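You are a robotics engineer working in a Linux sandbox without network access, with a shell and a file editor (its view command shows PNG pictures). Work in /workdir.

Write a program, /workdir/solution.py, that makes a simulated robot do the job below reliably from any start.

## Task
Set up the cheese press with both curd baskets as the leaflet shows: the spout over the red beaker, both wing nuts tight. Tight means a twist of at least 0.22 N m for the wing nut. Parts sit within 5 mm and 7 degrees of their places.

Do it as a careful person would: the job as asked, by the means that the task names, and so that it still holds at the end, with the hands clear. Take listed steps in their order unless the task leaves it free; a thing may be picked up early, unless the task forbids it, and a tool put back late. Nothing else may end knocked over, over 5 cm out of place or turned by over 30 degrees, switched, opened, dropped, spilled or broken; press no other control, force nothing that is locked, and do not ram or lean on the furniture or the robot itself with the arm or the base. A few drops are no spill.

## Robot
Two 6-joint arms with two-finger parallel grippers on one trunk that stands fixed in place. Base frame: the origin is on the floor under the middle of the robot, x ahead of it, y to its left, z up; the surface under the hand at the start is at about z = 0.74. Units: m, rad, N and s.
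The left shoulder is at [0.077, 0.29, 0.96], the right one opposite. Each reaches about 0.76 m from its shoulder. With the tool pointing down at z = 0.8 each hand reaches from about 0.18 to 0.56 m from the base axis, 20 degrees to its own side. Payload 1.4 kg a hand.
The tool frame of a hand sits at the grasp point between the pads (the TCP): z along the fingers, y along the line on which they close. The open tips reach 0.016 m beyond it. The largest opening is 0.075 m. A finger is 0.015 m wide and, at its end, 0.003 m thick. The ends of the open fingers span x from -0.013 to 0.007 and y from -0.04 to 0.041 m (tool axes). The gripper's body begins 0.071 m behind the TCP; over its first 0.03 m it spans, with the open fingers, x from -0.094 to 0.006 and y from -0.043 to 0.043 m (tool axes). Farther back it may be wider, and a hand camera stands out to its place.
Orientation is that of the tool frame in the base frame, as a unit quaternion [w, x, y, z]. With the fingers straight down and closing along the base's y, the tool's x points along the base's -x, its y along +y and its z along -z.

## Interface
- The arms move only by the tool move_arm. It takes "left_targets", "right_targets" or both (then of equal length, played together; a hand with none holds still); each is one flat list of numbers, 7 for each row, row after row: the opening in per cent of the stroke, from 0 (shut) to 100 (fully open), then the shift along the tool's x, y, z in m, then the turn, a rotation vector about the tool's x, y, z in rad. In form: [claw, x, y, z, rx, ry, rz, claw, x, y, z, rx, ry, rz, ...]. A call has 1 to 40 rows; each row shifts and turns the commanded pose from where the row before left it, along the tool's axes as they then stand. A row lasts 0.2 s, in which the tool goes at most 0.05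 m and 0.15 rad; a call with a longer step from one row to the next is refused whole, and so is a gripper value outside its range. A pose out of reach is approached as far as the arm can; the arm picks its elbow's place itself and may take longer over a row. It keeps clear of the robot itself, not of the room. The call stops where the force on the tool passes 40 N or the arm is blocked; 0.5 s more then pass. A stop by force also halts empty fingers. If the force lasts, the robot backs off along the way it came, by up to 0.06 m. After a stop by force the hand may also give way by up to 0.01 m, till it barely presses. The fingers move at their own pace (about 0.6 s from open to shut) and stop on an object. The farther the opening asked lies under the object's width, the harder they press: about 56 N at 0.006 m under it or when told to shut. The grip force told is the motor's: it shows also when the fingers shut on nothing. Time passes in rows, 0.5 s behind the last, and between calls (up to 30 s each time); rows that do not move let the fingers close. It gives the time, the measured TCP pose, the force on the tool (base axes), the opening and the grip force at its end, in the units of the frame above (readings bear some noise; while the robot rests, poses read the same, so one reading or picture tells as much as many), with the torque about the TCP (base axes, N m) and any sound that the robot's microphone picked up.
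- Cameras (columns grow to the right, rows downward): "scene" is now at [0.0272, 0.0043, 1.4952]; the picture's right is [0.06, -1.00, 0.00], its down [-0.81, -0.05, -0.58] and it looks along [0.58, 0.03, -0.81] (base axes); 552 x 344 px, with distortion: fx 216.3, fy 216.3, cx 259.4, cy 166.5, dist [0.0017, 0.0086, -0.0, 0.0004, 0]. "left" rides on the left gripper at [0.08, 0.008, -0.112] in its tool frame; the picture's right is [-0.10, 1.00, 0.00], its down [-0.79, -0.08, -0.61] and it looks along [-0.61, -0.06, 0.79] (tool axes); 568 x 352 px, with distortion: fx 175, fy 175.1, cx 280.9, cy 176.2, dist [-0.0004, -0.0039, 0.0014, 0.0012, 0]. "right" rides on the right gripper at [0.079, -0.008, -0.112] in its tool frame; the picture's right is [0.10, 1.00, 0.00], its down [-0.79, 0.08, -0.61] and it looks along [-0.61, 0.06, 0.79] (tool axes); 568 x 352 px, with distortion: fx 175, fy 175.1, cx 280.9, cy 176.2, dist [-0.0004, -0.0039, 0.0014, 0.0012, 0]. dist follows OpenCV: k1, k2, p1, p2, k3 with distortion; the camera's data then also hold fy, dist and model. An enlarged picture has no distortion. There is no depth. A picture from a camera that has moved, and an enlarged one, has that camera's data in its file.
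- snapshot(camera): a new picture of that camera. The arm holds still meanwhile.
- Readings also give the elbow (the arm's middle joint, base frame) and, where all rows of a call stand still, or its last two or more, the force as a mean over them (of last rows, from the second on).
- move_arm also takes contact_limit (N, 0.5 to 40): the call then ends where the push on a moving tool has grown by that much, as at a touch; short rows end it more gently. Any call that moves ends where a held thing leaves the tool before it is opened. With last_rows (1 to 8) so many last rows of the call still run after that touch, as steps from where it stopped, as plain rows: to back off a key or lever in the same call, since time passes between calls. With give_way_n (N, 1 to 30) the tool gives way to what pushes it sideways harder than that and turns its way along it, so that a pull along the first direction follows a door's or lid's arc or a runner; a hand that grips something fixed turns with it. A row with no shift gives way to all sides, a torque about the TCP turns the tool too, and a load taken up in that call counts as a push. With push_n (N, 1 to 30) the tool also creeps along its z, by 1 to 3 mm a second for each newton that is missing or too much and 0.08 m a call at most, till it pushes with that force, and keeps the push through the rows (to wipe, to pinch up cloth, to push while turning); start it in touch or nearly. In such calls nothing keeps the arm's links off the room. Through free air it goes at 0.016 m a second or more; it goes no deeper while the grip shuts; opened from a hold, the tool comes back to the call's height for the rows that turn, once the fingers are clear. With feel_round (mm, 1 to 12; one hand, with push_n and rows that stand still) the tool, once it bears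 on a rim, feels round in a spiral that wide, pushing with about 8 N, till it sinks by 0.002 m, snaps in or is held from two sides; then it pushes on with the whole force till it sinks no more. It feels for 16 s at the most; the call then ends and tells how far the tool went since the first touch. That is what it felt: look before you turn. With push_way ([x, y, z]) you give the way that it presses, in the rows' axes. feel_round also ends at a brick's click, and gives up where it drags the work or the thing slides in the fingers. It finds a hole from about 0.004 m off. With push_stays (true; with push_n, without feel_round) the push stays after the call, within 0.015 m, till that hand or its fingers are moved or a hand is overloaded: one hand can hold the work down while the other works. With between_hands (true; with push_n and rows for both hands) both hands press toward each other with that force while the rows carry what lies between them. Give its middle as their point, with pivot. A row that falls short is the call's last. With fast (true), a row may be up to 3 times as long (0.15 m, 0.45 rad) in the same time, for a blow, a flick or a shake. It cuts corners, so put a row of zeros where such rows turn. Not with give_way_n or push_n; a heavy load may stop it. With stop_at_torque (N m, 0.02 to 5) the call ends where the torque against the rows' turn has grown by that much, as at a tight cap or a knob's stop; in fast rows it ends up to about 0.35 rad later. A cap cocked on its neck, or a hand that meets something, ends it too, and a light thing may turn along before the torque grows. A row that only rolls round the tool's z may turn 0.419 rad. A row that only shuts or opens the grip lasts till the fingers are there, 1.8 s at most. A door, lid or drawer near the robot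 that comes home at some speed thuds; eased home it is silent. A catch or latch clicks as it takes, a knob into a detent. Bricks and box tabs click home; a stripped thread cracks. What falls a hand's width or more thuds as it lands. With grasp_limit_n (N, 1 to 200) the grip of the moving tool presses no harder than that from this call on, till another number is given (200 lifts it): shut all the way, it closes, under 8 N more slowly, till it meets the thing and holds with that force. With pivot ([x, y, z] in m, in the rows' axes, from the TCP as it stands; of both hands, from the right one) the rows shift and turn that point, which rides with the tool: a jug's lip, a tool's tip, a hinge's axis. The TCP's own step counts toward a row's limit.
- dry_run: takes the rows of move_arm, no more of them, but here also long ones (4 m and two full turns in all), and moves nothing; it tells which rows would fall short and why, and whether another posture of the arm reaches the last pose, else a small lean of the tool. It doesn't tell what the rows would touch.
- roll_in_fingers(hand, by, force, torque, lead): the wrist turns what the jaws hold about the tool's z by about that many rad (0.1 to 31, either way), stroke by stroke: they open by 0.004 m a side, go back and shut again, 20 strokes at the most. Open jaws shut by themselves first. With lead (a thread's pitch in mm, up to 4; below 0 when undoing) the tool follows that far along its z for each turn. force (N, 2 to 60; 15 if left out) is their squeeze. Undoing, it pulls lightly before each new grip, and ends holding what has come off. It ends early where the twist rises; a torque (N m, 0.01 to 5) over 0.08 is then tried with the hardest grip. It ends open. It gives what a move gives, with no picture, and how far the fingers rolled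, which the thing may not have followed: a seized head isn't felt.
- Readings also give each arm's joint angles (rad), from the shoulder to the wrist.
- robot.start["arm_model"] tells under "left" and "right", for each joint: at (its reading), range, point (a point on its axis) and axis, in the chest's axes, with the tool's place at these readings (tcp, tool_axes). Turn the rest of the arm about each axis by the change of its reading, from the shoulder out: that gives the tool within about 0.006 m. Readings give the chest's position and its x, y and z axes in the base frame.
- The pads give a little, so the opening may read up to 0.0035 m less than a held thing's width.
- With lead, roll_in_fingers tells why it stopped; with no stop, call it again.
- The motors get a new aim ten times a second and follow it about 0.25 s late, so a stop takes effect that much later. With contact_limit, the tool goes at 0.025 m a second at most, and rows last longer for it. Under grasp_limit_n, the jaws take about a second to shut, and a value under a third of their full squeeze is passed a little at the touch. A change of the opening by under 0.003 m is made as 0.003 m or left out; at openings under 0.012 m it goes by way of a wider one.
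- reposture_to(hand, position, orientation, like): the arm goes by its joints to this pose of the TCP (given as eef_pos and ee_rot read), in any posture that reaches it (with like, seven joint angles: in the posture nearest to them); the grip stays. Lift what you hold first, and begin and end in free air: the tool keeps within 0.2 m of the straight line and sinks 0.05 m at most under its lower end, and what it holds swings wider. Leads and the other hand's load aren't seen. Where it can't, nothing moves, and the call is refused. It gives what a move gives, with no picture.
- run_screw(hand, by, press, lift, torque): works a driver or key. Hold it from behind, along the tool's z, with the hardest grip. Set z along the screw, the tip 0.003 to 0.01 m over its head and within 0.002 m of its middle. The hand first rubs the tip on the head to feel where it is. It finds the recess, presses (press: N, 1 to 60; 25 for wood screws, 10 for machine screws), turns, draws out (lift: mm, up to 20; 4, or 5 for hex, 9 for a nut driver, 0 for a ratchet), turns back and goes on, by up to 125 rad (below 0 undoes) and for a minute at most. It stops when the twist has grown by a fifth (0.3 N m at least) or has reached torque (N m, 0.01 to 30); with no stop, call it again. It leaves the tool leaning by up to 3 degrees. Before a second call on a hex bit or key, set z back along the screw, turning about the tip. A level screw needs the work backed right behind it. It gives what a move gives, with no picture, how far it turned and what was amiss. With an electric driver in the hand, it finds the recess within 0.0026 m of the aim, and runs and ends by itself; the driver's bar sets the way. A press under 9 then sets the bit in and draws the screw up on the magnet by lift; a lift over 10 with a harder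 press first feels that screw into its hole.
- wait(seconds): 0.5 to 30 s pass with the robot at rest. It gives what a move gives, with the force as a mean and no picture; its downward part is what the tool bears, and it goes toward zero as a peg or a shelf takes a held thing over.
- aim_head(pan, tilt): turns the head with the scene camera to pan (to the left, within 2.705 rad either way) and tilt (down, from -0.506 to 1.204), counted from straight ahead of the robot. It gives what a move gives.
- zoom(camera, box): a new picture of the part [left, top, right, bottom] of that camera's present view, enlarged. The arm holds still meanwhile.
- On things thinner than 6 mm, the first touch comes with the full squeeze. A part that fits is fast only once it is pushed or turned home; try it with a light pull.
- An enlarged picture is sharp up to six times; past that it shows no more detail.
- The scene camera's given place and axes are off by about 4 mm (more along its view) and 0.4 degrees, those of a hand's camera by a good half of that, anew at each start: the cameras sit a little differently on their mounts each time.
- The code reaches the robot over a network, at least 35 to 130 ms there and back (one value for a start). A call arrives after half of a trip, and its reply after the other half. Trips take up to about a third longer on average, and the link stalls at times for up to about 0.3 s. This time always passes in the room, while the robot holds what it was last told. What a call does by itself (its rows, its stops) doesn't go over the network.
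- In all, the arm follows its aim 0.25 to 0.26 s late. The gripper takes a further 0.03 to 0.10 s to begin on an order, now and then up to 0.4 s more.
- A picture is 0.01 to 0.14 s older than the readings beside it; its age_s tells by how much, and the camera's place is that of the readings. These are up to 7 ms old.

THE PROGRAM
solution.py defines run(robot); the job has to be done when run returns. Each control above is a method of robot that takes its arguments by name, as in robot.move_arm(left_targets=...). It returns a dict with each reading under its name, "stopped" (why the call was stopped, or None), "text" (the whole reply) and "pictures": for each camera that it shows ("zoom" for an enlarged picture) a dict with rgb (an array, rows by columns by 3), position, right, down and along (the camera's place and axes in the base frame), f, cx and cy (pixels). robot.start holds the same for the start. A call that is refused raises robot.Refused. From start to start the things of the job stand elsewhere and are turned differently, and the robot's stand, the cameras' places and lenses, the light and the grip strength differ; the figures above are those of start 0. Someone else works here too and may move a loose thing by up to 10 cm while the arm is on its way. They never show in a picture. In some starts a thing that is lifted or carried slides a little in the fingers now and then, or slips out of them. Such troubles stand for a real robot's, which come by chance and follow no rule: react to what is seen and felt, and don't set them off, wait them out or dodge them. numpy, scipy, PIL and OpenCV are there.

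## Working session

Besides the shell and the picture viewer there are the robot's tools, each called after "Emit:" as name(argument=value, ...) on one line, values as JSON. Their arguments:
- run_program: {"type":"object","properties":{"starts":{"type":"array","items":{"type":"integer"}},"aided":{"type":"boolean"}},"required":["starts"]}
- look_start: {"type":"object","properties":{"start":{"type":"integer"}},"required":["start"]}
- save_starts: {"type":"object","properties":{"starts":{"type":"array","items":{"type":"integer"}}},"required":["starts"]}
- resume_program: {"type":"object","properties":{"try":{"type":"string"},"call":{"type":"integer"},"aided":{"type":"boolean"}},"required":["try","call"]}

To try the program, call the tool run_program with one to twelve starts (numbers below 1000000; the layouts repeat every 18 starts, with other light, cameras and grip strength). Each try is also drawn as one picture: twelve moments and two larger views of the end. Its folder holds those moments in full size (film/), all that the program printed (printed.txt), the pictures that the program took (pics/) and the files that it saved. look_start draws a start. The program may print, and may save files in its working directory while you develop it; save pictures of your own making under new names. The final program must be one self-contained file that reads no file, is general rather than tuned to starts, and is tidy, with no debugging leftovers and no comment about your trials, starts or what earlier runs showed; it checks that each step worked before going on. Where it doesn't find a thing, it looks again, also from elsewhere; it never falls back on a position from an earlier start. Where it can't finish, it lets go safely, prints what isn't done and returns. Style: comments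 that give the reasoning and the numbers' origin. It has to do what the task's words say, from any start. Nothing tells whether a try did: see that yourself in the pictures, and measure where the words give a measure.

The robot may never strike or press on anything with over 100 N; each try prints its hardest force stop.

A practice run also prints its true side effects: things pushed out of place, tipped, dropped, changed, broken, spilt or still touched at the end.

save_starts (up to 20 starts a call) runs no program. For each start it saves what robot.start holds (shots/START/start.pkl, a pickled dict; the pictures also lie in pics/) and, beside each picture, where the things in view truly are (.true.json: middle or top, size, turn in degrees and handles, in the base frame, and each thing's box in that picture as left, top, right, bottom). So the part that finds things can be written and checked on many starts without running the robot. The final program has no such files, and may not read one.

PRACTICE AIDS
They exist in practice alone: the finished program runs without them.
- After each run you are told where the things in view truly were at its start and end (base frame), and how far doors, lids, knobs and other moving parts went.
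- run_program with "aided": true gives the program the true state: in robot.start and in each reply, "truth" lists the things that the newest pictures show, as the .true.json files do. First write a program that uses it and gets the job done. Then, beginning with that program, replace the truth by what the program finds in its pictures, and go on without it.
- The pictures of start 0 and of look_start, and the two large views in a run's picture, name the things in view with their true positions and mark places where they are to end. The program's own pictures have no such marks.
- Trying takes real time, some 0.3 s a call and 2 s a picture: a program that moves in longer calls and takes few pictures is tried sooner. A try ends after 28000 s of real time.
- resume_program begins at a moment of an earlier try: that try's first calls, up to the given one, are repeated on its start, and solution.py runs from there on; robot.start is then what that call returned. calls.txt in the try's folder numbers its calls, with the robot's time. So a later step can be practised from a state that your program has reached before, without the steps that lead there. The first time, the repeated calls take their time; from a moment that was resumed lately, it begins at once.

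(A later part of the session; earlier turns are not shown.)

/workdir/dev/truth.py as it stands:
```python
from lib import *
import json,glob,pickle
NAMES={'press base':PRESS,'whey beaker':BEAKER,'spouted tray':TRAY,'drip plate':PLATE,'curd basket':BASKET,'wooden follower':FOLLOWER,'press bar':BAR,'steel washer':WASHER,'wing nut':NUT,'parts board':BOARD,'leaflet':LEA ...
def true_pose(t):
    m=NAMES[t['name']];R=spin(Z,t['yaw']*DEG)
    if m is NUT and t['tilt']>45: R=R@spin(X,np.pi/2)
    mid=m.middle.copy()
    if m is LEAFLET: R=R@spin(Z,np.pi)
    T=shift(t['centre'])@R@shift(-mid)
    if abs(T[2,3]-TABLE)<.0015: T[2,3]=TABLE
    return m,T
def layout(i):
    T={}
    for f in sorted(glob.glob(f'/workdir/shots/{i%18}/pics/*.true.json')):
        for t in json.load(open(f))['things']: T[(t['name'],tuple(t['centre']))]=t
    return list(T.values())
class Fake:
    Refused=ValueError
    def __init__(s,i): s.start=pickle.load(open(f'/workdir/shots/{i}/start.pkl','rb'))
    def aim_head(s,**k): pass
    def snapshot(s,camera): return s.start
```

```bash
cd /workdir; sed -n 1,330p src/s9_job.py
```

```text
# ---------------------------------------------------------------------------- finding the parts

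def parked(arm):
    return np.array([1.5 * arm.sign, 0, -0.1, -0.3, 0, 0])


class Surveyor(World):
    """Finds the parts and the arms' errors."""

    def park(self, arm):
        """Swings the arm out to its side, where it hides nothing on the table."""
        if travel_cost(arm.joints, parked(arm)) > 0.03:
            self.travel(arm, parked(arm))

    def unfold(self):
        """Raises both hands straight up, then parks them, before anything has been seen."""
        for arm in self.arms:
            raised = arm.joints - [0, 0.5, 0, 0, 0, 0]
            with suppress(Trouble):     # a planned route then has to do it
                for goal in (raised, np.r_[parked(arm)[0], raised[1:]], parked(arm)):
                    arm.follow(np.linspace(arm.aim(), goal, 20)[1:], 40 * MM)

    def viewpoints(self, arm, points, distance, room, leans=(-0.3, 0.8), count=600):
        """Random postures in which the arm's camera looks at a point from about that far."""
        bearing = np.arctan2(*(points - arm.foot[:3, 3]).T[1::-1])
        tools = (spin(Z, bearing + RANDOM.normal(0, 0.6, count))
                 @ spin(Y, -RANDOM.uniform(*leans, count)) @ DOWN
                 @ spin(Z, RANDOM.normal(0, 0.6, count)))
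        # The point is to lie in the picture's upper half, which the hand does not fill.
        sight = RANDOM.normal([0, -0.3, 1], [0.25, 0.15, 0], (count, 3))
        sight *= (distance * RANDOM.uniform(0.8, 1.25, count) / length(sight))[:, None]
        tools[:, :3, 3] = points - (tools @ arm.camera.local @ shift(sight))[:, :3, 3]
        joints = arm.solve(tools)
        joints = joints[leeway(joints) > 0.08]
        return joints[self.room(arm, joints, arm.opening) > room][:40] if len(joints) else []

    def calibrate(self, arm):
        """Learns the arm's errors by looking at the press from where they show most."""
        def worth(joints):
            effort = 1 + travel_cost(arm.joints, joints)
            with arm.as_if_at(joints):
                doubt = self.belief.doubt(arm.camera, self.press).diagonal()
                seen = self.outline(arm.camera, self.press)[1]
            return np.sqrt(doubt[:3].sum() + 0.04 * doubt[3:].sum()) * seen ** 2 / effort

        self.park(self.other(arm))
        views = 0
        for _ in range(12):
            choices = self.viewpoints(arm, carry(self.press.pose(), [0, 0, 0.08]), 0.32,
                                      0.049 if views < 2 else 0.035)
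            if len(choices):
                self.travel(arm, max(choices, key=worth))
                views += self.sees(arm.camera, self.press)
            if views == 6:
                return
        raise Trouble(f'the {arm.side} hand does not see the press')

    def search(self, camera, zoom):
        """Finds missing things in their order till one fails; returns where that one might be."""
        view = Search(self, camera, zoom)
        for thing in sorted(self.missing, key=lambda thing: list(KINDS).index(thing.model)):
            leads = view.find(thing)
            if thing in self.missing and thing.model is LEAFLET:
                self.missing.remove(thing)      # it stands beyond the parts and is not needed
            elif thing in self.missing:
                return thing, leads
        return None, []

    def peek(self, thing, leads):
        """Looks for the thing with the hands, first where the scene camera does not see."""
        grid = np.stack(np.meshgrid(np.arange(0.13, 0.75, 0.025), np.arange(-0.6, 0.75, 0.025),
                                    TABLE + 5 * MM), -1).reshape(-1, 3)
        grid = grid[self.clearance(grid[:, None], 0, self.things[1:]) > 0.01]
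        chances = 0.02 + self.hidden(grid, self.scene.pose()[:3, 3])

        def in_sight(arm, joints):
            with arm.as_if_at(joints):
                eye, pixels = arm.camera.pose()[:3, 3], arm.camera.pixels(grid)
                # Small parts need a near view, flat ones a steep one.
                seen = (np.all((pixels > 30) & (pixels < arm.camera.size - 30), 1)
                        & (length(grid - eye) < min(0.45, 1.5 * (eye[2] - TABLE))))
                seen[seen] = ~self.hidden(grid[seen], eye, arms=[arm])
            return seen

        for _ in range(10):
            weights = chances * (1 + 10 * sum(length(grid - lead) < 0.09 for lead in leads))
            targets = RANDOM.choice(grid, 600, p=weights / weights.sum())
            views = [(arm, joints) for arm in self.arms
                     for joints in self.viewpoints(arm, targets, 0.3, 0.03, (-0.7, 0.8))]
            arm, joints = max(views, key=lambda view: weights @ in_sight(*view))
            self.park(self.other(arm))
            self.travel(arm, joints)
            chances[in_sight(arm, joints)] *= 0.1
            leads = leads + self.search(arm.camera, 2)[1][:1]
            if thing not in self.missing:
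                return
        raise Trouble(f'a {thing.model.name} is not found')

    def survey(self):
        while self.missing:
            for arm in self.arms:
                self.park(arm)
            thing, leads = self.search(self.scene, 3)
            if thing:
                self.peek(thing, leads)


# ---------------------------------------------------------------------------- carrying

CAUTIONS = (1, 0.6, 0.3, 0)     # if no grasp has the usual room, one with less has to do
# A part that lies deep in the fingers is let go this far short, as the fingertips land first.
SHORT = (3 * MM, 10 * MM)


class Seat:
    """Where a kind of part is to go: a pose on the base, which is the press or the table.

    The part has a close fit from entry (mm) above it, and is let go at drop above it.  It rests
    on the part in another seat, and inside that can only be play off its middle.  rods are those
    that it goes down on.
    """

    def __init__(self, model, base, place, entry=3, on=None, play=None, drop=0, rods=(), **freedom):
        self.model, self.base, self.place, self.on, self.play = model, base, place, on, play
        self.entry, self.drop, self.rods = entry * MM, drop * MM, rods
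        self.freedom = dict(freedom, hover=max(entry - drop + 18, 30) * MM)
        self.part = None
        # What it rests on leaves a follower or the plate no play; a rod centres its part anyway.
        self.slack = (8 if rods else 3.5 if play and play < 1 else 2.3) * MM

    def guides(self):
        return [guide for guide in (self.on and self.on.part, self.base) if guide]

    def pose(self):
        place = self.place.copy()
        if self.play:
            off = (inverse(self.base.pose()) @ self.on.part.pose())[:2, 3]
            place[:2, 3] = off * max(0, 1 - self.play * MM / (length(off) + 1e-9))
        return self.base.pose() @ place

    def station(self, world, thing):
        station = Station(world, thing, rise(self.drop) @ self.pose(), **self.freedom)
        station.seat = self
        return station

    def arrival(self, world, arm):
        """The turn with which the held part best arrives, as it has come to lie in the fingers."""
        pinch, grasp = arm.way.pinch, arm.way.roll @ inverse(arm.held.local)
        for short, caution in product(SHORT, CAUTIONS):
            cost, tool = best_tools(world, arm, arm.held, rise(self.drop + short) @ self.pose(),
                                    pinch.turns @ grasp, pinch.opening, caution=caution,
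                                    **self.freedom)
            if cost[0] < np.inf:
                return tool[0] @ inverse(grasp)
        raise Trouble(f'the {self.model.name} has slid too far in the fingers')

    def holds(self, thing):
        """Whether the part sits here, well within the task's 5 mm and 7 degrees."""
        off = inverse(self.base.pose() @ self.place) @ thing.pose()
        askew = abs(heading(off)) if self.model is TRAY else 0
        if self.model is NUT:   # it goes on down its thread
            off[2, 3] = max(off[2, 3], 0)
        return (length(off[:2, 3]) < self.slack and abs(off[2, 3]) < 3 * MM
                and max(tilt(off), askew) < 5 * DEG)


# Aims (mm) for a part that catches: along the camera's sight, where it judges worst, and across.
RETRIES = [(0, 0), (1.2, 0), (-1.2, 0), (0, 0), (2.4, 0), (-2.4, 0), (0, 1.2), (0, -1.2)]


class Porter(Surveyor):
    """Takes parts from place to place."""

    def spots(self, thing, count):
        """Seats on free table, among the places where parts have stood; a nut may also lie."""
        model, others = thing.model, [other for other in self.things if other is not thing]
        corners = self.ground[RANDOM.integers(len(self.ground), size=(20 * count, 3))]
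        places = np.einsum('ni,nij->nj', RANDOM.dirichlet([1, 1, 1], len(corners)), corners)
        poses = spin(Z, RANDOM.uniform(-np.pi, np.pi, len(places)))
        if model is NUT:
            poses[::2] = poses[::2] @ spin(X, np.pi / 2)
        poses[:, :3, 3] = places * [1, 1, 0]
        poses = rise(TABLE - carry(poses, model.hull)[..., 2].min(1)) @ poses
        shares = np.linspace(0, 1, 4)[:, None, None]
        points = (model.middle + shares * (model.hull - model.middle)).reshape(-1, 3)
        free = self.clearance(carry(poses, points), 0, others) > 0.025
        return [Seat(model, self.table, rise(-TABLE) @ pose) for pose in poses[free][:count]]

    def station(self, thing):
        """Where the thing is now."""
        for caution in CAUTIONS:
            station = Station(self, thing, thing.level(), caution=caution)
            if station.least() < np.inf:
                break
        return station

    def plan(self, starts, seat, direct=True):
        """Which of the parts to take, how, and whither: to the seat, or first to a spot."""
        for count in (0, 60, 120, 240):
            choices = []
            for thing, start in starts.items():
                spots = [spot.station(self, thing)
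                         for spot in self.spots(thing, count)] if count else []
                cost, station = next_station(start, seat.station(self, thing), spots, direct)
                choices.append((cost, thing, start, station))
            cost, thing, start, station = min(choices, key=lambda choice: choice[0])
            if cost < (np.inf if count else 2.5 * HAND_OVER):
                return thing, Carry(start, station), station.seat
        raise Trouble(f'neither arm can bring the {seat.model.name} to its place')

    def move(self, thing, way, seat):
        self.suspect = thing
        self.pick_up(thing, way)
        self.set_down(way.arm, seat)

    def pick_up(self, thing, way):
        arm, name = way.arm, thing.model.name

        def tool(height):
            return aloft(thing.level() @ way.tool, height)

        self.park(self.other(arm))
        arm.opening = way.pinch.opening
        self.travel(arm, tool(HOVER))
        arm.way = way
        for height in (HOVER, 0.022):
            arm.settle(tool(height), within=2 * MM)
            if not self.confirms(arm, thing):
                raise Trouble(f'the {name} is not where it was')
        arm.settle(tool(0.018), within=1 * MM)
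        floor = -4 * MM if way.pinch.scrapes or thing.lies() else 0
        if arm.lower(tool(floor), stride=5 * MM) + floor > 3 * MM:
            raise Trouble(f'the fingers met something on their way round the {name}')
        arm.grip(0, grasp_limit_n=way.pinch.force)
        if not way.pinch.fits(arm.width):
            raise Trouble(f'the fingers missed the {name}')
        thing.put(arm, thing.pose(), thing.doubts(1.5, 1.5, 3, 3))
        way.roll = inverse(thing.level()) @ thing.pose()
        arm.held = thing
        arm.glide(aloft(arm.pose(), HOVER))
        self.look(arm.camera, [thing])

    def watch(self, arm, seat, cameras):
        """Looks at the held part together with what it has to fit."""
        thing, guides = arm.held, seat.guides()
        thing.loosen(thing.doubts(0.3, 0.3, 0.5, 0.3))
        for guide in guides:    # the press creeps when it is touched
            guide.loosen(guide.doubts(0.2, 0.05, 0.05, 0.1))
        tips = [carry(self.press.pose(), [x * MM, 0, (ROD_TOP + 8) * MM]) for x in seat.rods]
        views = [tip + 0.03 * np.r_[np.eye(3), -np.eye(3)] for tip in tips] or [np.concatenate(
            [carry(pose, thing.model.hull) for pose in (thing.pose(), seat.pose())])]
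        if seat.rods and self.scene in cameras:
            self.look(self.scene, [self.press])
        seen = np.array([[(score or 0) > FOUND for score in self.look(camera, [thing] + guides, view)]
                         for camera in cameras for view in views]).any(0)
        if not seen[0]:
            raise Trouble(f'the {thing.model.name} is not seen in the hand')
        return seen[1:].any()

    def set_down(self, arm, seat):
        """Lines the held part up over its seat, lowers it, and lets go once it is seen there."""
        thing, turn = arm.held, seat.arrival(self, arm)

        def tool(height, aside=(0, 0)):
            return shift([*aside, height]) @ seat.pose() @ turn @ arm.way.roll @ inverse(thing.local)

        self.travel(arm, tool(seat.entry + 0.022))
        if seat.base is self.table:     # nothing has to fit here, so it only feels for the top
            arm.settle(tool(0.014), thing.local[:3, 3], within=2 * MM)
            arm.lower(tool(-0.01), thing.local[:3, 3])
            return self.let_go(arm, seat, turn)
        arm.settle(tool(seat.entry + 0.02), thing.local[:3, 3], within=1.5 * MM)
        if not self.watch(arm, seat, [arm.camera, self.scene]):
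            raise Trouble('the press is not where it was')
        for along, across in RETRIES:
            arm.settle(tool(seat.entry + 0.008), thing.local[:3, 3], within=1 * MM)
            self.watch(arm, seat, [arm.camera, self.scene])
            sight = thing.pose()[:3, 3] - arm.camera.pose()[:3, 3]
            aside = spin(Z, np.arctan2(sight[1], sight[0]))[:2, :2] @ [along * MM, across * MM]
            point = thing.local[:3, 3]
            arm.settle(tool(seat.entry + 0.004, aside), point, within=0.5 * MM)
            if seat.entry > 0.01 and arm.lower(tool(seat.entry - 4 * MM, aside), point,
                                               stride=1.5 * MM if seat.rods else 3 * MM) > 2 * MM:
                continue
            with suppress(Slip):    # a nut stays behind where it meets the thread
                arm.lower(tool(seat.drop or -3 * MM), point, guided=bool(seat.rods))
            self.watch(arm, seat, [arm.camera])
            off = inverse(seat.pose() @ turn) @ thing.pose()
            if thing.pose()[2, 3] < seat.pose()[2, 3] + seat.drop + 3 * MM and (
                    length(off[:2, 3]) < max(4 * MM, seat.slack)):
                return self.let_go(arm, seat, turn)
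        raise Trouble(f'the {thing.model.name} does not go into its place')

    def let_go(self, arm, seat, turn):
        thing = arm.held
        with suppress(Slip):
            arm.glide(rise(1 * MM) @ arm.pose())
        pose = thing.pose()
        arm.grip(arm.way.pinch.opening)
        arm.held = None
        if thing.lies():
            pose = rise(seat.pose()[2, 3] - pose[2, 3]) @ pose
        else:
            pose = upright(seat.pose() @ turn if seat.rods else pose, seat.pose()[2, 3])
        doubt = thing.rests(2, 3) if seat.base is self.table else thing.doubts(1.5, 1.5, 1.5, 2)
        if seat.rods:   # it is on the rods within its holes' play, wherever it has pushed them
            doubt = thing.doubts(0.4, 1, 1, 0.25 if thing.model is BAR else 4)
            self.press.loosen(self.press.rests(1, 0.5))
        thing.put(seat.base, pose, doubt)
        arm.glide(rise(HOVER) @ arm.pose())
        arm.way = None
        if not any([self.sees(camera, thing) for camera in (arm.camera, self.scene)]):
            raise Trouble(f'the {thing.model.name} is not seen where it was let go')

    def put_away(self, arm):
        """Sets the held part down on the table, with the grasp that it has."""
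        thing, way = arm.held, arm.way
        spots = self.spots(thing, 200)
        tools = np.array([spot.pose() for spot in spots]) @ way.roll @ inverse(thing.local)
        costs = hand_costs(self, arm, rise(SHORT[-1]) @ tools, way.pinch.opening, thing, HOVER)
        self.set_down(arm, spots[np.argmin(costs + 3 * length((tools - arm.pose())[:, :3, 3]))])

    def clear_hands(self):
        """Gets both hands empty and parked, from wherever a trouble has left them."""
        for arm in self.arms:
            if arm.held and not (arm.way.pinch.fits(arm.width) and self.sees(arm.camera, arm.held)):
                arm.held.put(None, arm.held.pose(), np.zeros((6, 6)))
                self.lose(arm.held)
                arm.held = None
            if arm.way:
```

```bash
cd /workdir; sed -n 331,620p src/s9_job.py; cat dev/hooks.py; cat tools/stub_full.py tools/stub_fast.py tools/build.sh
```

```text
                with suppress(Trouble):
                    if not arm.held:
                        arm.grip(arm.way.pinch.opening)
                    arm.glide(aloft(arm.pose(), HOVER))
            if arm.held:
                self.put_away(arm)
            arm.way = None
        for arm in self.arms:
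            self.park(arm)

    def recover(self):
        """Checks on everything that is in view, and searches for what is not where it was."""
        self.clear_hands()
        for thing in self.things[1:]:
            if thing is self.suspect and thing.parent is not self.press:
                self.lose(thing)
            elif (thing is self.suspect or thing.parent is not self.press) and (
                    self.outline(self.scene, thing)[1] > 0.5 and thing.model is not LEAFLET
                    and not self.sees(self.scene, thing)):
                self.lose(thing)
        for seat in self.seats:
            thing = self.suspect
            if (thing in self.missing and seat.model is thing.model and seat.part in (None, thing)
                    and (not seat.on or seat.on.part)
                    and length((thing.pose() - seat.pose())[:3, 3]) < 0.09):
                self.look_in(seat, thing)
        self.survey()

    def look_in(self, seat, thing):
        """A part that was lost near its seat may well sit in it."""
        def in_sight(arm, joints):
            with arm.as_if_at(joints):
                return self.outline(arm.camera, thing)[1]

        thing.put(self.press, seat.pose(), np.zeros((6, 6)))
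        self.regain(thing)
        score = 0
        try:
            views = [(arm, joints) for arm in self.arms for joints in self.viewpoints(
                arm, carry(seat.pose(), thing.model.middle), 0.19 + thing.model.radius, 0.025)]
            if views:
                arm, joints = max(views, key=lambda view: in_sight(*view))
                self.travel(arm, joints)
                self.look(arm.camera, [self.press])
                thing.loosen(thing.doubts(2, 4, 4, 10))
                turns = spin(Z, np.arange(6 if thing.model is NUT else 1) * np.pi / 6)
                score = self.suppose(arm.camera, thing, thing.local @ turns)
        finally:
            if score < FOUND + 0.15:    # the parts below it have like edges
                self.lose(thing)


# ---------------------------------------------------------------------------- the job

REACH = 0.55    # farther from both shoulders than this, a hand cannot swing round a rod
PULL = 0.035    # the press is drawn nearer by this much at most, well within the task's 5 cm


class Job(Porter):

    def __init__(self, robot):
        super().__init__(robot)
        self.press, self.ground = self.missing[0], None
        self.suspect = None     # the part last handled
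        self.twists = [0.12]    # what the motors read while a nut runs free
        self.seats = []

        def seat(model, x, y, z, entry, **options):
            self.seats.append(Seat(model, self.press, shift([x * MM, y * MM, z * MM]), entry,
                                   **options))
            return self.seats[-1]

        # The leaflet's order.  The heights add up from the parts' sizes.
        seat(BEAKER, 0, RING_Y, PLINTH, 3)
        below = seat(TRAY, 0, 0, PEDESTAL, 7)
        for model, z, entry, play in ((BASKET, 62, 14, 3), (FOLLOWER, 90, 24, 0.5),
                                      (PLATE, 115, 7, 0.3), (BASKET, 126, 14, 3),
                                      (FOLLOWER, 154, 24, 0.5)):
            below = seat(model, 0, 0, z, entry, on=below, play=play)
        self.bar = seat(BAR, 0, 0, 186, 37, rods=(-ROD_X, ROD_X))
        for x in (-ROD_X, ROD_X):   # the fingers reach below a washer, so it slides the last bit
            seat(WASHER, x, 0, 204, 19, on=self.bar, drop=7, rods=[x], tips=(0, -10, 10, -20, 20))
        # A rod's top 11 mm have no thread.
        self.nuts = [seat(NUT, x, 0, 212, 11, on=self.bar, rods=[x], spins=range(0, 180, 15))
                     for x in (-ROD_X, ROD_X)]
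        self.undone = [f'the {seat.model.name} is not in place' for seat in self.seats]
        self.undone.append('the wing nuts are not tight')

    def insist(self, step, *arguments):
        """Does a step; after a trouble it sorts things out and begins that step anew."""
        for self.troubles in range(6):
            try:
                if self.troubles:
                    self.recover()
                return step(*arguments)
            except Trouble as trouble:
                print(f'Trouble: {trouble}.')
        raise Trouble('six tries have failed')

    def work(self):
        self.unfold()
        self.insist(self.get_ready)
        # The far nut comes first, as the hand passes close over the near rod to turn it.
        self.nuts.sort(key=lambda seat: -seat.pose()[0, 3])
        for seat in self.seats[:-2]:
            for nut in self.all(NUT):
                self.insist(self.make_way, nut)
            if seat is self.bar:
                self.insist(self.draw_near, self.press.pose()[:3, 3].copy())
            self.insist(self.fill, seat)
            self.undone.pop(0)
        # Each nut is run down before the next is tightened, so that the bar comes down level.
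        self.insist(self.screw, self.nuts[0], False)
        self.undone.pop(0)
        self.insist(self.screw, self.nuts[1], True)
        self.undone.pop(0)
        for seat in 3 * self.nuts:
            if self.insist(self.screw, seat, True) < 60 * DEG:
                break
        self.undone.pop(0)
        self.inspect()

    def inspect(self):
        """A last look at the beaker and the spout; the stack itself is clamped by now."""
        self.clear_hands()
        for seat in self.seats[:2]:
            seat.part.loosen(seat.part.rests(1, 1))
            score, seat.slack = self.look(self.scene, [seat.part])[0], 5 * MM
            if score is not None and score < FOUND or not seat.holds(seat.part):
                self.undone.append(f'the {seat.model.name} is not seen in its place')

    def get_ready(self):
        self.look(self.scene, [self.table])
        self.search(self.scene, 3)
        if self.press in self.missing:
            raise Trouble('the press is not found')
        for arm in self.arms:
            self.calibrate(arm)
        self.survey()
        self.ground = np.array([thing.pose()[:3, 3] for thing in self.things
                                if thing.model not in (CHASSIS, LEAFLET)])

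    def fill(self, seat):
        """Brings a part to the seat, by way of the table where one grasp will not do."""
        taken = [other.part for other in self.seats if other is not seat]
        for _ in range(5):
            parts = [part for part in self.all(seat.model) if part not in taken]
            there = [part for part in parts if part.parent is self.press]
            if there and seat.holds(there[0]):
                seat.part = there[0]
                return
            if there:   # each new grasp may shift what is below, so less is asked of the next try
                seat.slack = max(seat.slack, min(seat.slack + 1.2 * MM, 4.7 * MM))
            self.move(*self.plan({part: self.station(part) for part in there or parts}, seat))
        raise Trouble(f'the {seat.model.name} does not stay in its place')

    def pull(self):
        """The arm that is to draw the press nearer, and the shift: none if both rods are near."""
        ways = [min([(arm, (arm.foot - seat.pose())[:3, 3] * [1, 1, 0]) for arm in self.arms],
                    key=lambda way: length(way[1])) for seat in self.nuts]
        arm, way = max(ways, key=lambda way: length(way[1]))
        return arm, way / length(way) * PULL * (length(way) > REACH)

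    def make_way(self, nut):
        """Sets a nut aside if the finished stack would shut it in."""
        start = self.station(nut)
        pulled = shift(self.pull()[1]) @ self.press.pose()
        ghosts = [self.add(model, pulled) for model in (PRESS, STACK)]
        try:
            if Station(self, nut, nut.level()).least() < 2 * HAND_OVER or start.least() == np.inf:
                return
            aside = self.plan({nut: start}, self.nuts[0], direct=False)
        finally:
            self.things = [thing for thing in self.things if thing not in ghosts]
        self.move(*aside)

    def draw_near(self, origin):
        """Pulls the press nearer by a rod, held so low that it slides and does not tip."""
        arm, pull = self.pull()
        if not pull.any() or length(self.press.pose()[:3, 3] - origin) > PULL / 4:
            return
        grips = shift([(x * MM, 0, z * MM) for x in (-ROD_X, ROD_X) for z in (75, 90, 105)])
        tools = (self.press.pose() @ grips[:, None, None]
                 @ spin(Z, np.arange(0, 360, 10) * DEG)[:, None]
                 @ spin(Y, np.array([-60, -67, -74]) * DEG) @ DOWN @ rise(-5 * MM)).reshape(-1, 4, 4)
        costs = sum(hand_costs(self, arm, poses, 0.03, ignore, 0) for poses, ignore in (
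            (tools, None), (tools @ rise(-0.04), None), (shift(pull) @ tools, self.press)))
        if costs.min() == np.inf:
            return
        grip = inverse(self.press.pose()) @ tools[costs.argmin()]
        self.park(self.other(arm))
        arm.opening = 0.03
        self.travel(arm, self.press.pose() @ grip @ rise(-0.04))
        if not self.sees(arm.camera, self.press):
            raise Trouble('the press is not where it was')
        arm.settle(self.press.pose() @ grip, within=1 * MM)
        start = arm.pose()
        try:
            arm.grip(0, grasp_limit_n=200)
            # The soft arm stretches by a few centimetres before the press follows.
            for share in np.arange(0.15, 2.5, 0.15):
                arm.glide(shift(share * pull) @ start, 3 * MM)
                if (arm.pose() - start)[:3, 3] @ pull > 0.9 * PULL ** 2:
                    break
        finally:
            moved = shift((arm.pose() - start)[:3, 3])
            arm.glide(moved @ start)
            arm.grip(0.03)
            arm.glide(moved @ start @ rise(-0.04))
        # It has turned about the rod by some degrees as it trailed.
        rod = shift([np.sign(grip[0, 3]) * ROD_X * MM, 0, 0])
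        poses = moved @ self.press.pose() @ rod @ spin(Z, np.arange(-12, 13, 4) * DEG) @ inverse(rod)
        self.press.loosen(self.press.rests(4, 2))
        if self.suppose(self.scene, self.press, poses) < FOUND or not self.sees(arm.camera, self.press):
            raise Trouble('the press is not seen after the pull')

    def screw(self, seat, tight):
        """Sets a nut on and turns it down to its washer, or till it is tight; returns how far."""
        self.fill(seat)
        nut, bar = seat.part, self.bar.part
        self.suspect = nut
        swing = max((Swing(self, arm, nut) for arm in self.arms),
                    key=lambda swing: swing.span - swing.cost / 2)
        arm, total, fast = swing.arm, 0, False
        if swing.span < 90 * DEG:
            raise Trouble('neither hand can swing round the wing nut')

        def height():
            """Finds the wings; returns how far the nut is above its washer.

            Under one nut alone the bar gives way and tilts, so a level bar's height counts too.
            """
            nut.loosen(np.diag(sigmas(0.1, 0.3, 0.1, 10) ** 2))
            bar.loosen(bar.doubts(0.2, 0.15, 0.1, 0.1))
            self.press.loosen(self.press.rests(0.5, 0.3))
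            turns = nut.local @ spin(Z, np.arange(6) * np.pi / 6)
            if self.suppose(arm.camera, nut, turns, [bar, self.press]) < FOUND:
                raise Trouble('the wing nut is not seen on its rod')
            over_bar = inverse(np.array([bar.local, self.bar.place])) @ nut.local
            return over_bar[:, 2, 3].min() - BAR.height - WASHER.height

        self.park(self.other(arm))
        arm.opening = STRADDLE
        self.travel(arm, swing.tool(swing.swung) @ rise(-0.03))
        height()
        try:
            arm.settle(swing.tool(swing.swung), within=1.5 * MM)
            for _ in range(70):     # 7 mm of thread are 35 of the shortest strokes
                above = height()
                if fast and above < 2.5 * MM or not tight and above < 0.5 * MM:
                    return total
                # The stop comes about a millimetre after the washer is touched.
                step = 6 if above < 1 * MM else 25 if above < 2.5 * MM else 180
                turned, fast = swing.stroke(step * DEG, 5 * MM * (above > 5 * MM), self.twists)
                total += turned
            raise Trouble('the wing nut does not come down')
        finally:
            arm.grip(STRADDLE)
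            arm.glide(swing.tool(swing.swung) @ rise(-0.03))


def run(robot):
    job = Job(robot)
    try:
        job.work()
    except (Trouble, robot.Refused) as trouble:
        print(f'Given up: {trouble}.')
    with suppress(Trouble, robot.Refused):
        job.clear_hands()
    print('Not done: ' + '; '.join(job.undone) + '.' if job.undone else 'The press is set up.')
"""Development harness: call counting, logging of fits, checkpoints."""
from truth import *
import lib,time,os,functools,traceback
class Proxy:
    def __init__(s,robot): s._r=robot;s.n=0;s.start=robot.start;s.Refused=robot.Refused;s.last=robot.start;s.clock=robot.start['clock'];s.truth=[]
    def __getattr__(s,k):
        if k.startswith('_'): raise AttributeError(k)
        f=getattr(s._r,k)
        def g(**kw):
            r=f(**kw);s.n+=1;s.last=r;s.clock=r.get('clock',s.clock)
            if 'left_eef_pos' in r: s.reading=r
            if r.get('truth'): s.truth=r['truth']
            if r.get('stopped'): say('STOPPED',r['stopped'])
            if 'out of reach' in r.get('text',''): say('STOPPED',[l for l in r['text'].splitlines() if 'out of reach' in l])
            for line in r.get('text','').splitlines():
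                if any(w in line.lower() for w in('sound','heard','thud','click','crack')): say('SOUND',line)
            return r
        return g
    def __getstate__(s): return {'n':s.n}
    def __setstate__(s,d): s.__dict__.update(d)
G={'log':open('log.txt','a') if 'runs' in os.getcwd() else None,'t0':time.time(),'k':0,'fits':[]}
def say(*a): print(f"[{G['robot'].n:4d} {G['robot'].clock:5.0f}s {time.time()-G['t0']:4.0f}]",*a,file=G['log'],flush=True)
def mm(v): return np.round(np.asarray(v)*1e3,1)
def md(g): return f'{mm(g[:3])} {np.degrees(g[3:]).round(1)}'
def overlay(pic,fits):
    im=pic.rgb.copy()
    for f in fits:
        for T,c in((f.expected,(255,0,255)),(f.pose,(0,255,0))):
            for u in pic.project(carry(T,f.points))[::1 if c[1] else 3]: cv2.circle(im,tuple((u*16).astype(int)),12,c,-1,cv2.LINE_AA,4)
    return im
_fit=World.fit
def fit(self,pic,thing,*jolt):
    f=_fit(self,pic,thing,*jolt)
    if G.get('quiet'): return f
    if not hasattr(pic,'k'): G['k']=pic.k=G['robot'].n;pic.fits=[]
    if f is None: say('  fit',pic.camera.name,thing.model.name,'not in view');return f
    if jolt and pic.fits and f.score<pic.fits[-1].score+.06: return f
    g=gap(f.expected,f.pose);pic.fits.append(f);R=thing.pose()[:3,:3]
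    say(f'  {"JOLT" if jolt else "fit"} {pic.camera.name} {thing.model.name} n={len(f.points)} sc={f.score:.2f} d={md(np.r_[R@g[:3],R@g[3:]])} chi={np.sqrt(g@f.prior@g):.1f} sig={mm(np.sqrt(f.doubt.diagonal()[:3]))}')
    os.makedirs('fits',exist_ok=True);cv2.imwrite(f'fits/{pic.k:04d}.jpg',overlay(pic,pic.fits)[...,::-1],[cv2.IMWRITE_JPEG_QUALITY,80])
    return f
World.fit=fit
_find=Search.find
def find(self,thing):
    G['quiet']=True
    try: r=_find(self,thing)
    finally: G['quiet']=False
    say('find',self.camera.name,thing.model.name,'MISSING '+str(np.round(r,3).tolist()) if thing in self.world.missing else f'{thing.pose()[:3,3].round(3)} tilt {np.degrees(tilt(thing.pose())):.0f} {off_truth(thing)}');return r
Search.find=find
def off_truth(th):
    m=th.model;ts=[t for t in G['robot'].truth if NAMES.get(t['name']) is m]
    if not ts: return ''
    c=carry(th.pose(),m.middle);t=min(ts,key=lambda t:length(c-t['centre']))
    return f"| est-true {mm(c-t['centre'])} true {t['centre']} tilt {t['tilt']} yaw {t['yaw']}"
def wrap(cls,name,fmt):
    f=getattr(cls,name)
    @functools.wraps(f)
    def g(self,*a,**k):
        r=f(self,*a,**k);say(name,fmt(self,r,*a,**k));return r
    setattr(cls,name,g)
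wrap(Arm,'settle',lambda s,r,tool,point=PAD,**k:f'{s.side} miss {mm(s.miss(tool,point))} {np.degrees(length(gap(s.pose(),tool)[3:])):.2f}')
wrap(Arm,'lower',lambda s,r,tool,point=PAD,**k:f'{s.side} above {mm(r)} miss {mm(s.miss(tool,point))} F {G["robot"].last[s.side+"_force"]}')
if os.environ.get('STEER'): wrap(Arm,'steer',lambda s,r,tool,point,onward=0,free=0:f'      miss {mm(s.miss(rise(onward)@tool,point))} rot {np.degrees(gap(s.pose(),tool)[3:]).round(2)} lead {mm(s.lead[:3])}')
wrap(Arm,'grip',lambda s,r,o,**k:f'{s.side} {mm(o)} -> {mm(s.width)} {s.squeeze}N')
wrap(World,'travel',lambda s,r,arm,goal:f'{arm.side} to {arm.pose()[:3,3].round(3)} q {arm.joints.round(2)}')
def calib(job):
    for a in job.arms: say(a.side,'dq',np.degrees(a.offset).round(1),'sag',mm(a.sag),'foot',mm(a.foot_error),'cam',md(gap(a.camera.mount,a.camera.local)))
def compare(job,only=None):
    G['robot'].snapshot(camera='scene')
    for t in G['robot'].last.get('truth',[]):
        m=NAMES[t['name']]
        if only is not None and m is not only.model or not job.all(m): continue
        th=min(job.all(m),key=lambda th:length(carry(th.pose(),m.middle)-t['centre']))
        if only in(None,th): say('  truth',m.name,'est-true',mm(carry(th.pose(),m.middle)-t['centre']),'true',t['centre'],'tilt',t['tilt'],'est',np.degrees(tilt(th.pose())).round(1),'yaw',t['yaw'])
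def checkpoint(job,name):
    pickle.dump(job,open(f'{name}.pkl','wb'));say('CHECKPOINT',name,'call',job.robot.n)
for _cls in (Model,Pinch):
    def _red(self): 
        for k,v in vars(lib).items():
            if v is self: return (_get,(k,))
        for m,ps in PINCHES.items():
            if self in ps: return (_pinch,(m,ps.index(self)))
    _cls.__reduce__=_red
def _get(k): return getattr(lib,k)
def _pinch(m,i): return PINCHES[m][i]
def begin(robot):
    G['robot']=Proxy(robot);return G['robot']
def resume(robot,path):
    job=pickle.load(open(path,'rb'));n=job.robot.n;job.robot.__init__(robot);job.robot.n=n;G['robot']=job.robot
    for a in job.arms: a.offset,a.sag,a.foot_error,a.play=np.split(a.errors,[6,11,14])
    return job
def which(robot): return int(os.getcwd().split('start')[-1].split('_')[0])

def truths(job,names=('wing nut',)):
    r=G['robot'].snapshot(camera='scene')
    for t in r.get('truth',[]):
        if t['name'] in names: say('  TRUTH',{k:v for k,v in t.items() if k not in('box','size','name')})
def shot(job,name,arm,point,r=.04):
    ims=[]
    for cam in (arm.camera,job.scene):
        px=cam.pixels(point+r*np.r_[np.eye(3),-np.eye(3)]);ims.append(cv2.resize(cam.enlarge(px.min(0),px.max(0)).rgb,(568,352)))
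    cv2.imwrite(f'shot_{name}.jpg',np.vstack(ims)[...,::-1])
def state(arm,tag=''):
    r=G['robot'].reading;T=arm.pose();A=arm.links(arm.aim())[-1];g=gap(T,A);R=T[:3,:3]
    say(tag,'pad',mm(carry(T,PAD)),'lag',md(np.r_[R@g[:3],R@g[3:]]),'F',r[arm.side+'_force'],'M',r[arm.side+'_moment'],'w',mm(arm.width),'held',mm(arm.held.pose()[:3,3]) if arm.held else '')

def before(cls,name,fmt):
    f=getattr(cls,name)
    @functools.wraps(f)
    def g(self,*a,**k):
        say('>>',name,fmt(self,*a,**k))
        try: return f(self,*a,**k)
        except Trouble as t:
            if not hasattr(t,'told'): t.told=1;say('!! TROUBLE',t,'@',' < '.join(f'{x.name}:{x.lineno}' for x in traceback.extract_tb(t.__traceback__)[::-1] if x.name!='g'))
            raise
    setattr(cls,name,g)
def lean(T): return f'{np.degrees(np.arcsin(-T[2,0])):.0f}'
before(Porter,'move',lambda s,th,c,to:f"{th.model.name} {th.pose()[:3,3].round(3)} {c.arm.side} pinch {PINCHES[th.model].index(c.pinch)} cost {c.cost:.1f} lean {lean(th.level()@c.tool)} to {to.base.model.name} {to.pose()[:3,3].round(3)}")
for _n in('recover','clear_hands','survey'): before(Porter,_n,lambda s:'')
before(Porter,'put_away',lambda s,a:a.side)
before(Porter,'peek',lambda s,t,l:t.model.name)
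before(Porter,'lose',lambda s,t:t.model.name)
wrap(Porter,'look_in',lambda s,r,seat,t:f'{t.model.name} {t in s.things} {off_truth(t)}')
wrap(Seat,'arrival',lambda s,r,w,a:f'lean {lean(s.pose()@r@a.way.roll@inverse(a.held.local))} slid {md(gap(a.way.tool,a.way.roll@inverse(a.held.local)))}')
_move=Porter.move
def move(s,th,c,to):
    _move(s,th,c,to);say('== moved',th.model.name,'off seat',md(gap(to.base.pose()@to.place,th.pose())),off_truth(th))
Porter.move=move
wrap(Surveyor,'calibrate',lambda s,r,a:f"{a.side} dq {np.degrees(a.offset).round(1)} foot {mm(a.foot_error)} {off_truth(s.press)}")
wrap(Swing,'stroke',lambda s,r,step,sink,tw:f'turned {r[0]/DEG:.0f} tight {r[1]} span {s.span/DEG:.0f} last {np.round(tw[-6:],2)} {off_truth(s.nut)}')
wrap(Swing,'bite',lambda s,r:f'at {s.swung/DEG:.0f} play {r/DEG:.0f} width {mm(s.arm.width)}')
def _stepper(name):
    f=getattr(Job,name)
    @functools.wraps(f)
    def g(self,*a):
        if G['log'] and not any(x.held or x.way for x in self.arms) and not G.get('depth'): checkpoint(self,f'cp{self.robot.n:04d}')
        G['depth']=G.get('depth',0)+1
        try: return f(self,*a)
        finally: G['depth']-=1
    setattr(Job,name,g);before(Job,name,lambda s,*a:' '.join(x.model.name if hasattr(x,'model') else str(x) for x in a))
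for _n in('get_ready','fill','draw_near','screw'): _stepper(_n)
def full(robot,path=None):
    """The whole program, or its rest from a checkpoint."""
    try:
        if path:
            job=resume(robot,path);job.unfold=lambda:0
            if job.ground is not None: job.get_ready=lambda:0
            Job.__getstate__=lambda s:{k:v for k,v in vars(s).items() if k not in('unfold','get_ready')}
            job.undone=['x']*13;lib.Job=lambda r:setattr(lib,'Job',Job) or job;lib.run(job.robot)
        else: lib.run(begin(robot))
    except Enough as e: say('ENOUGH',e);print('ENOUGH',e)
    except BaseException: say(traceback.format_exc());raise
    import resource;u=resource.getrusage(resource.RUSAGE_SELF);say('END cpu',round(u.ru_utime+u.ru_stime),'MB',u.ru_maxrss//1024)

_let_go=Porter.let_go
def let_go(s,arm,seat,turn):
    if seat.rods:
        th=arm.held;off=(th.pose()-seat.pose())[:3,3];v=(th.pose()-arm.camera.pose())[:3,3];a=np.arctan2(v[1],v[0])
        say('ONROD',th.model.name,'along,across,z',mm(spin(Z,-a)[:3,:3]@off),'elev %.0f'%np.degrees(np.arcsin(-v[2]/length(v))),'tilt %.1f'%np.degrees(tilt(th.pose())))
    return _let_go(s,arm,seat,turn)
Porter.let_go=let_go
class Enough(BaseException): pass
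_recover=Porter.recover
def recover(s):
    G['troubles']=G.get('troubles',0)+1
    if G['troubles']>G.get('most',7): raise Enough('too many troubles')
    return _recover(s)
Porter.recover=recover
_send=Arm.send
def send(s,*a,**k):
    if G.get('robot') and time.time()-G['t0']>G.get('minutes',130)*60: raise Enough('out of real time')
    return _send(s,*a,**k)
Arm.send=send
def fast():
    """Only two strokes a nut."""
    G['minutes']=55;_stroke=Swing.stroke
    def stroke(s,*a):
        r=_stroke(s,*a);s.count=getattr(s,'count',0)+1
        if s.count==2: raise StopIteration
        return r
    Swing.stroke=stroke;_screw=Job.screw
    def screw(s,seat,tight):
        if getattr(seat,'done',0): return 0
        try: _screw(s,seat,tight)
        except StopIteration: seat.done=1
        return 0
    Job.screw=screw
import sys;sys.path.insert(0,'/workdir/dev')
from hooks import full
def run(robot):
    full(robot)
import sys;sys.path.insert(0,'/workdir/dev')
from hooks import full,fast
def run(robot):
    fast();full(robot)
#!/bin/sh
# concatenates the sources into solution.py
cd /workdir && python - <<'P'
import glob,re
t='\n\n\n'.join(open(f).read().strip('\n') for f in sorted(glob.glob('src/s*.py')))+'\n'
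t=re.sub(r'\n{4,}','\n\n\n',t)
open('solution.py','w').write(t);compile(t,'solution.py','exec')
print(len(t.splitlines()),'lines; long:',[i+1 for i,l in enumerate(t.splitlines()) if len(l)>100])
P
```

```bash
cd /workdir; grep -n -A12 ">> peek" runs/041_start64/log.txt | cut -c1-200 | head -40; ls runs/041_start64 | head -30; sed -n 1,5p runs/041_start64/calls.txt | cut -c1-300; cat dev/plan_test.py dev/t29.py; cat tools/sub.py
```

```text
39:[  71    95s  179] >> peek tray
40-[  73   110s  187] travel right to [ 0.194 -0.041  0.92 ] q [ 1.4   0.34  0.18 -0.3  -0.18  1.23]
41-[  78   110s  197] find right tray [ 0.237 -0.137  0.74 ] tilt 1 | est-true [-2.6 -0.6  0.2] true [0.229, -0.134, 0.749] tilt 0 yaw -105.0
42-[  78   110s  197] find right drip plate MISSING []
43-[  79   120s  202] travel right to [ 0.102 -0.591  1.061] q [-1.48  0.01 -0.1  -0.3  -0.   -0.01]
44-[  89   120s  214] find scene drip plate [ 0.535 -0.043  0.74 ] tilt 0 | est-true [-1.2  4.3  0.5] true [0.536, -0.047, 0.752] tilt 0 yaw -83.0
45-[  91   120s  218] find scene bar [ 0.404 -0.435  0.74 ] tilt 0 | est-true [-0.1  4.  -0. ] true [0.404, -0.439, 0.749] tilt 0 yaw 138.0
46-[  94   120s  223] find scene follower [0.288 0.462 0.74 ] tilt 0 | est-true [-0.5  4.6  0. ] true [0.288, 0.457, 0.756] tilt 0 yaw -136.0
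47-[  96   120s  225] find scene follower [0.524 0.468 0.74 ] tilt 0 | est-true [-1.7  3.7 -0. ] true [0.526, 0.464, 0.756] tilt 0 yaw 173.0
48-[  98   120s  231] find scene parts board [ 0.426 -0.163  0.74 ] tilt 0 
49-[  99   120s  232] find scene beaker [0.505 0.136 0.74 ] tilt 0 | est-true [-0.6  4.4 -0. ] true [0.506, 0.132, 0.756] tilt 0 yaw -121.0
50-[ 101   120s  235] find scene washer [ 0.451 -0.16   0.756] tilt 0 | est-true [-0.8  4.6  0. ] true [0.452, -0.165, 0.757] tilt 0 yaw -84.0
51-[ 102   120s  237] find scene washer [ 0.498 -0.155  0.756] tilt 0 | est-true [-0.1  5.  -0. ] true [0.498, -0.16, 0.757] tilt 0 yaw -84.0
--
54:[ 103   120s  241] >> peek wing nut
55-[ 104   132s  244] travel left to [0.26  0.441 0.888] q [ 0.42  0.61  0.11 -0.19  0.26 -0.19]
56-[ 110   132s  261] find left wing nut [0.158 0.123 0.749] tilt 91 | est-true [-11.2   6.1   0.4] true [0.18, 0.112, 0.748] tilt 90 yaw 65.0
57-[ 110   132s  263] >> fill beaker
58-[ 110   132s  263] CHECKPOINT cp0110 call 110
59-[ 110   132s  265] >> move beaker [0.505 0.136 0.74 ] left pinch 1 cost 0.9 lean 10 to press [0.272 0.075 0.762]
60-[ 111   140s  268] travel left to [0.482 0.14  0.819] q [-0.43  0.76 -0.19 -0.71 -0.12 -1.17]
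61-[ 113   142s  270] settle left miss [-0.  -1.1 -0.6] 0.28
62-[ 114   142s  271]   fit left beaker n=274 sc=0.92 d=[-1.  -2.8 -2.6] [-0.2  0.2 -0.2] chi=3.4 sig=[1.5 1.3 1.3]
63-[ 116   144s  273] settle left miss [-0.7 -0.1  1.2] 0.17
64-[ 117   144s  274]   fit left beaker n=297 sc=0.92 d=[-0.3 -0.8 -0.4] [-0.  -0.  -0.1] chi=1.9 sig=[0.4 0.5 0.5]
65-[ 123   149s  278] settle left miss [-0.2  0.6  1.9] 0.08
66-[ 127   152s  281] lower left above -0.7 miss [0.9 1.1 0.7] F [-9.7, 5.3, 1.4]
calls.txt
cp0008.pkl
cp0110.pkl
cp0155.pkl
cp0206.pkl
cp0251.pkl
cp0303.pkl
cp0329.pkl
cp0375.pkl
cp0428.pkl
cp0495.pkl
cp0563.pkl
cp0613.pkl
cp0653.pkl
cp1019.pkl
cp1023.pkl
cp1026.pkl
cp1029.pkl
cp1032.pkl
cp1035.pkl
film
film.png
fits
log.txt
pics
printed.txt
solution.py
1 1.2 s aim_head
2 1.3 s snapshot
3 2.9 s move_arm
4 6.9 s move_arm
5 8.5 s move_arm
from truth import *
import time,sys
def world(i):
    w=Job(Fake(i))
    for t in layout(i):
        m,T=true_pose(t);th=[x for x in w.missing if x.model is m][0];th.local=T;w.missing.remove(th);w.things.append(th)
    w.lost,w.missing=w.missing,[]
    w.ground=np.array([t.pose()[:3,3] for t in w.things[1:] if t.model is not LEAFLET])
    for a in w.arms: a.joints=parked(a);a.command=link_poses(a.foot,a.joints)[-1]
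    return w
if __name__=='__main__':
  for i in map(int,sys.argv[1:]) if sys.argv[1:] else range(18):
    t0=time.time();w=world(i);out=[];legs=[]
    def move(th,c,to):
        lean=lambda T:f'{np.degrees(np.arcsin(-T[2,0])):.0f}';m=th.model
        a=c.arm;a.way=c;c.roll=np.eye(4);a.held=th;th.put(a,a.pose()@inverse(c.tool),np.zeros((6,6)));c.turn=to.arrival(w,a);a.held=a.way=None
        legs.append(f"{c.arm.side[0]}{PINCHES[m].index(c.pinch)}/{c.cost:.1f}/>{lean(to.pose()@c.turn@c.tool)}");w.c=c.cost
        th.put(to.base,to.pose()@(c.turn if m is not WASHER else np.eye(4)),np.zeros((6,6)))
    w.move=move
    for n in w.all(NUT): w.make_way(n)
    if legs: out.append('ASIDE:'+'+'.join(legs))
    w.nuts.sort(key=lambda seat: -seat.pose()[0, 3])
    for seat in w.seats[:-2]+w.nuts:
        legs=[]
        if seat is w.bar:
            arm,pull=w.pull()
            if pull.any():
                class Stop(Exception): pass
                def travel(arm,T): out.append(f'PULL:{arm.side[0]} {(pull*1e3).round()} grip {((inverse(w.press.pose())@T@rise(.04))[:3,3]*1e3).round()} lean {np.degrees(np.arccos(-T[2,2])):.0f} q {arm.solve(T).round(1)}');raise Stop
                w.travel=travel
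                try: w.draw_near(w.press.pose()[:3,3]);out.append('NOPULL')
                except Stop: pass
                w.press.local=shift(pull)@w.press.local
                out.append('free %.0f'%(1e3*w.clearance(carry(w.press.pose(),PRESS.inside)[None],0,[t for t in w.things if t.parent is not w.press and t is not w.press])[0]))
        try: w.fill(seat)
        except Trouble: legs.append('FAIL')
        if len(legs)>1 or w.c>3 or 'FAIL' in legs: out.append(seat.model.name[:3]+':'+'+'.join(legs))
    for s in w.nuts:
        if s.part:
            s.part.local=s.part.local@rise(-.006)
    for s in w.nuts:
        if s.part: sw=max((Swing(w,a,s.part) for a in w.arms),key=lambda swing:swing.span-swing.cost/2);out.append(f'sw {sw.arm.side[0]}{sw.span/DEG:.0f}')
    print(i,' '.join(out),'%.0fs'%(time.time()-t0),flush=True)
import sys;sys.path.insert(0,'.')
from hooks import *
def load(p):
    job=pickle.load(open(p,'rb'))
    for a in job.arms: a.offset,a.sag,a.foot_error,a.play=np.split(a.errors,[6,11,14])
    return job
if __name__=='__main__':
  for p,k in(('036_start43/cp0944.pkl',0),('036_start48/cp0797.pkl',0)):
    job=load('/workdir/runs/'+p);nut=job.nuts[k].part or job.suspect
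    for a in job.arms:
        s=Swing(job,a,nut);print(p,a.side,s.span/DEG,s.cost,s.leans/DEG)
        if s.span>2: print(a.solve(s.tool(np.r_[0:s.span+.01:20*DEG,s.span])).round(2))
    print(job.arms[1].offset,pickle.load(open('/workdir/shots/0/start.pkl','rb'))['arm_model']['right']['joints'][0].keys() if 0 else '')
  m=pickle.load(open('/workdir/shots/0/start.pkl','rb'))['arm_model']['right'];print([j['range'] for j in (m['joints'] if 'joints' in m else m)])
def sub(p,*pairs):
    p='/workdir/'+(p if '/' in p else 'src/'+p);s=open(p).read()
    for a,b in pairs:
        assert a in s,(p,a);s=s.replace(a,b)
    open(p,'w').write(s)
def cut(p,start,end,new):
    p='/workdir/'+(p if '/' in p else 'src/'+p);s=open(p).read();a=s.index(start);b=s.index(end,a) if end else len(s)
    open(p,'w').write(s[:a]+new+s[b:])
```

```bash
cd /workdir; ls runs/041_start64/pics | sed -n 1,400p | grep -v json | sed -n 48,82p | tr '\n' ' '; sed -n 102,112p runs/041_start64/calls.txt; ls -t dev/*.py | head -3; cat $(ls -t dev/t*.py | head -1) | head -40
```

```text
080_zoom.png 081_zoom.png 082_zoom.png 083_zoom.png 084_zoom.png 088_zoom.png 089_zoom.png 090_zoom.png 091_zoom.png 092_zoom.png 095_zoom.png 096_zoom.png 097_zoom.png 098_zoom.png 099_zoom.png 1006_zoom.png 100_zoom.png 101_zoom.png 1020_zoom.png 102_zoom.png 103_zoom.png 1048_zoom.png 104_zoom.png 105_zoom.png 106_zoom.png 1070_zoom.png 1074_zoom.png 1075_zoom.png 1076_zoom.png 1077_zoom.png 1078_zoom.png 1079_zoom.png 107_zoom.png 1080_zoom.png 1082_zoom.png 102 126.9 s zoom
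103 127.6 s zoom
104 131.8 s move_arm
105 131.9 s zoom
106 132.0 s zoom
107 132.1 s zoom
108 132.2 s zoom
109 134.7 s zoom
110 135.2 s zoom
111 140.2 s move_arm
112 141.0 s move_arm
dev/t44.py
dev/t45.py
dev/t43.py
from t29 import *
job=load('/workdir/runs/041_start64/cp0110.pkl');a=job.arms[0];n=job.all(NUT)[1]
ims=[]
for k in (121,122,123,124,125,127):
    f=f'/workdir/runs/041_start64/pics/{k}_zoom.json';d=json.load(open(f));im=cv2.imread(f[:-4]+'png');print(d['position'],d['along'],d['age_s'])
    for th in job.things[1:]:
        eye=carry(inverse(th.pose()),a.camera.pose()[:3,3]);p=carry(inverse(a.camera.pose())@th.pose(),th.model.outline(eye,d['f'])[0]);p=p[p[:,2]>.02];u=d['f']*p[:,:2]/p[:,2:]+[d['cx'],d['cy']]
        for x in u[np.abs(u).max(1)<2000]: cv2.circle(im,tuple(x.astype(int)),1,(0,255,0),-1)
    ims.append(im)
cv2.imwrite('../view/a.png',np.vstack([np.hstack(ims[:3]),np.hstack(ims[3:6])]))
```

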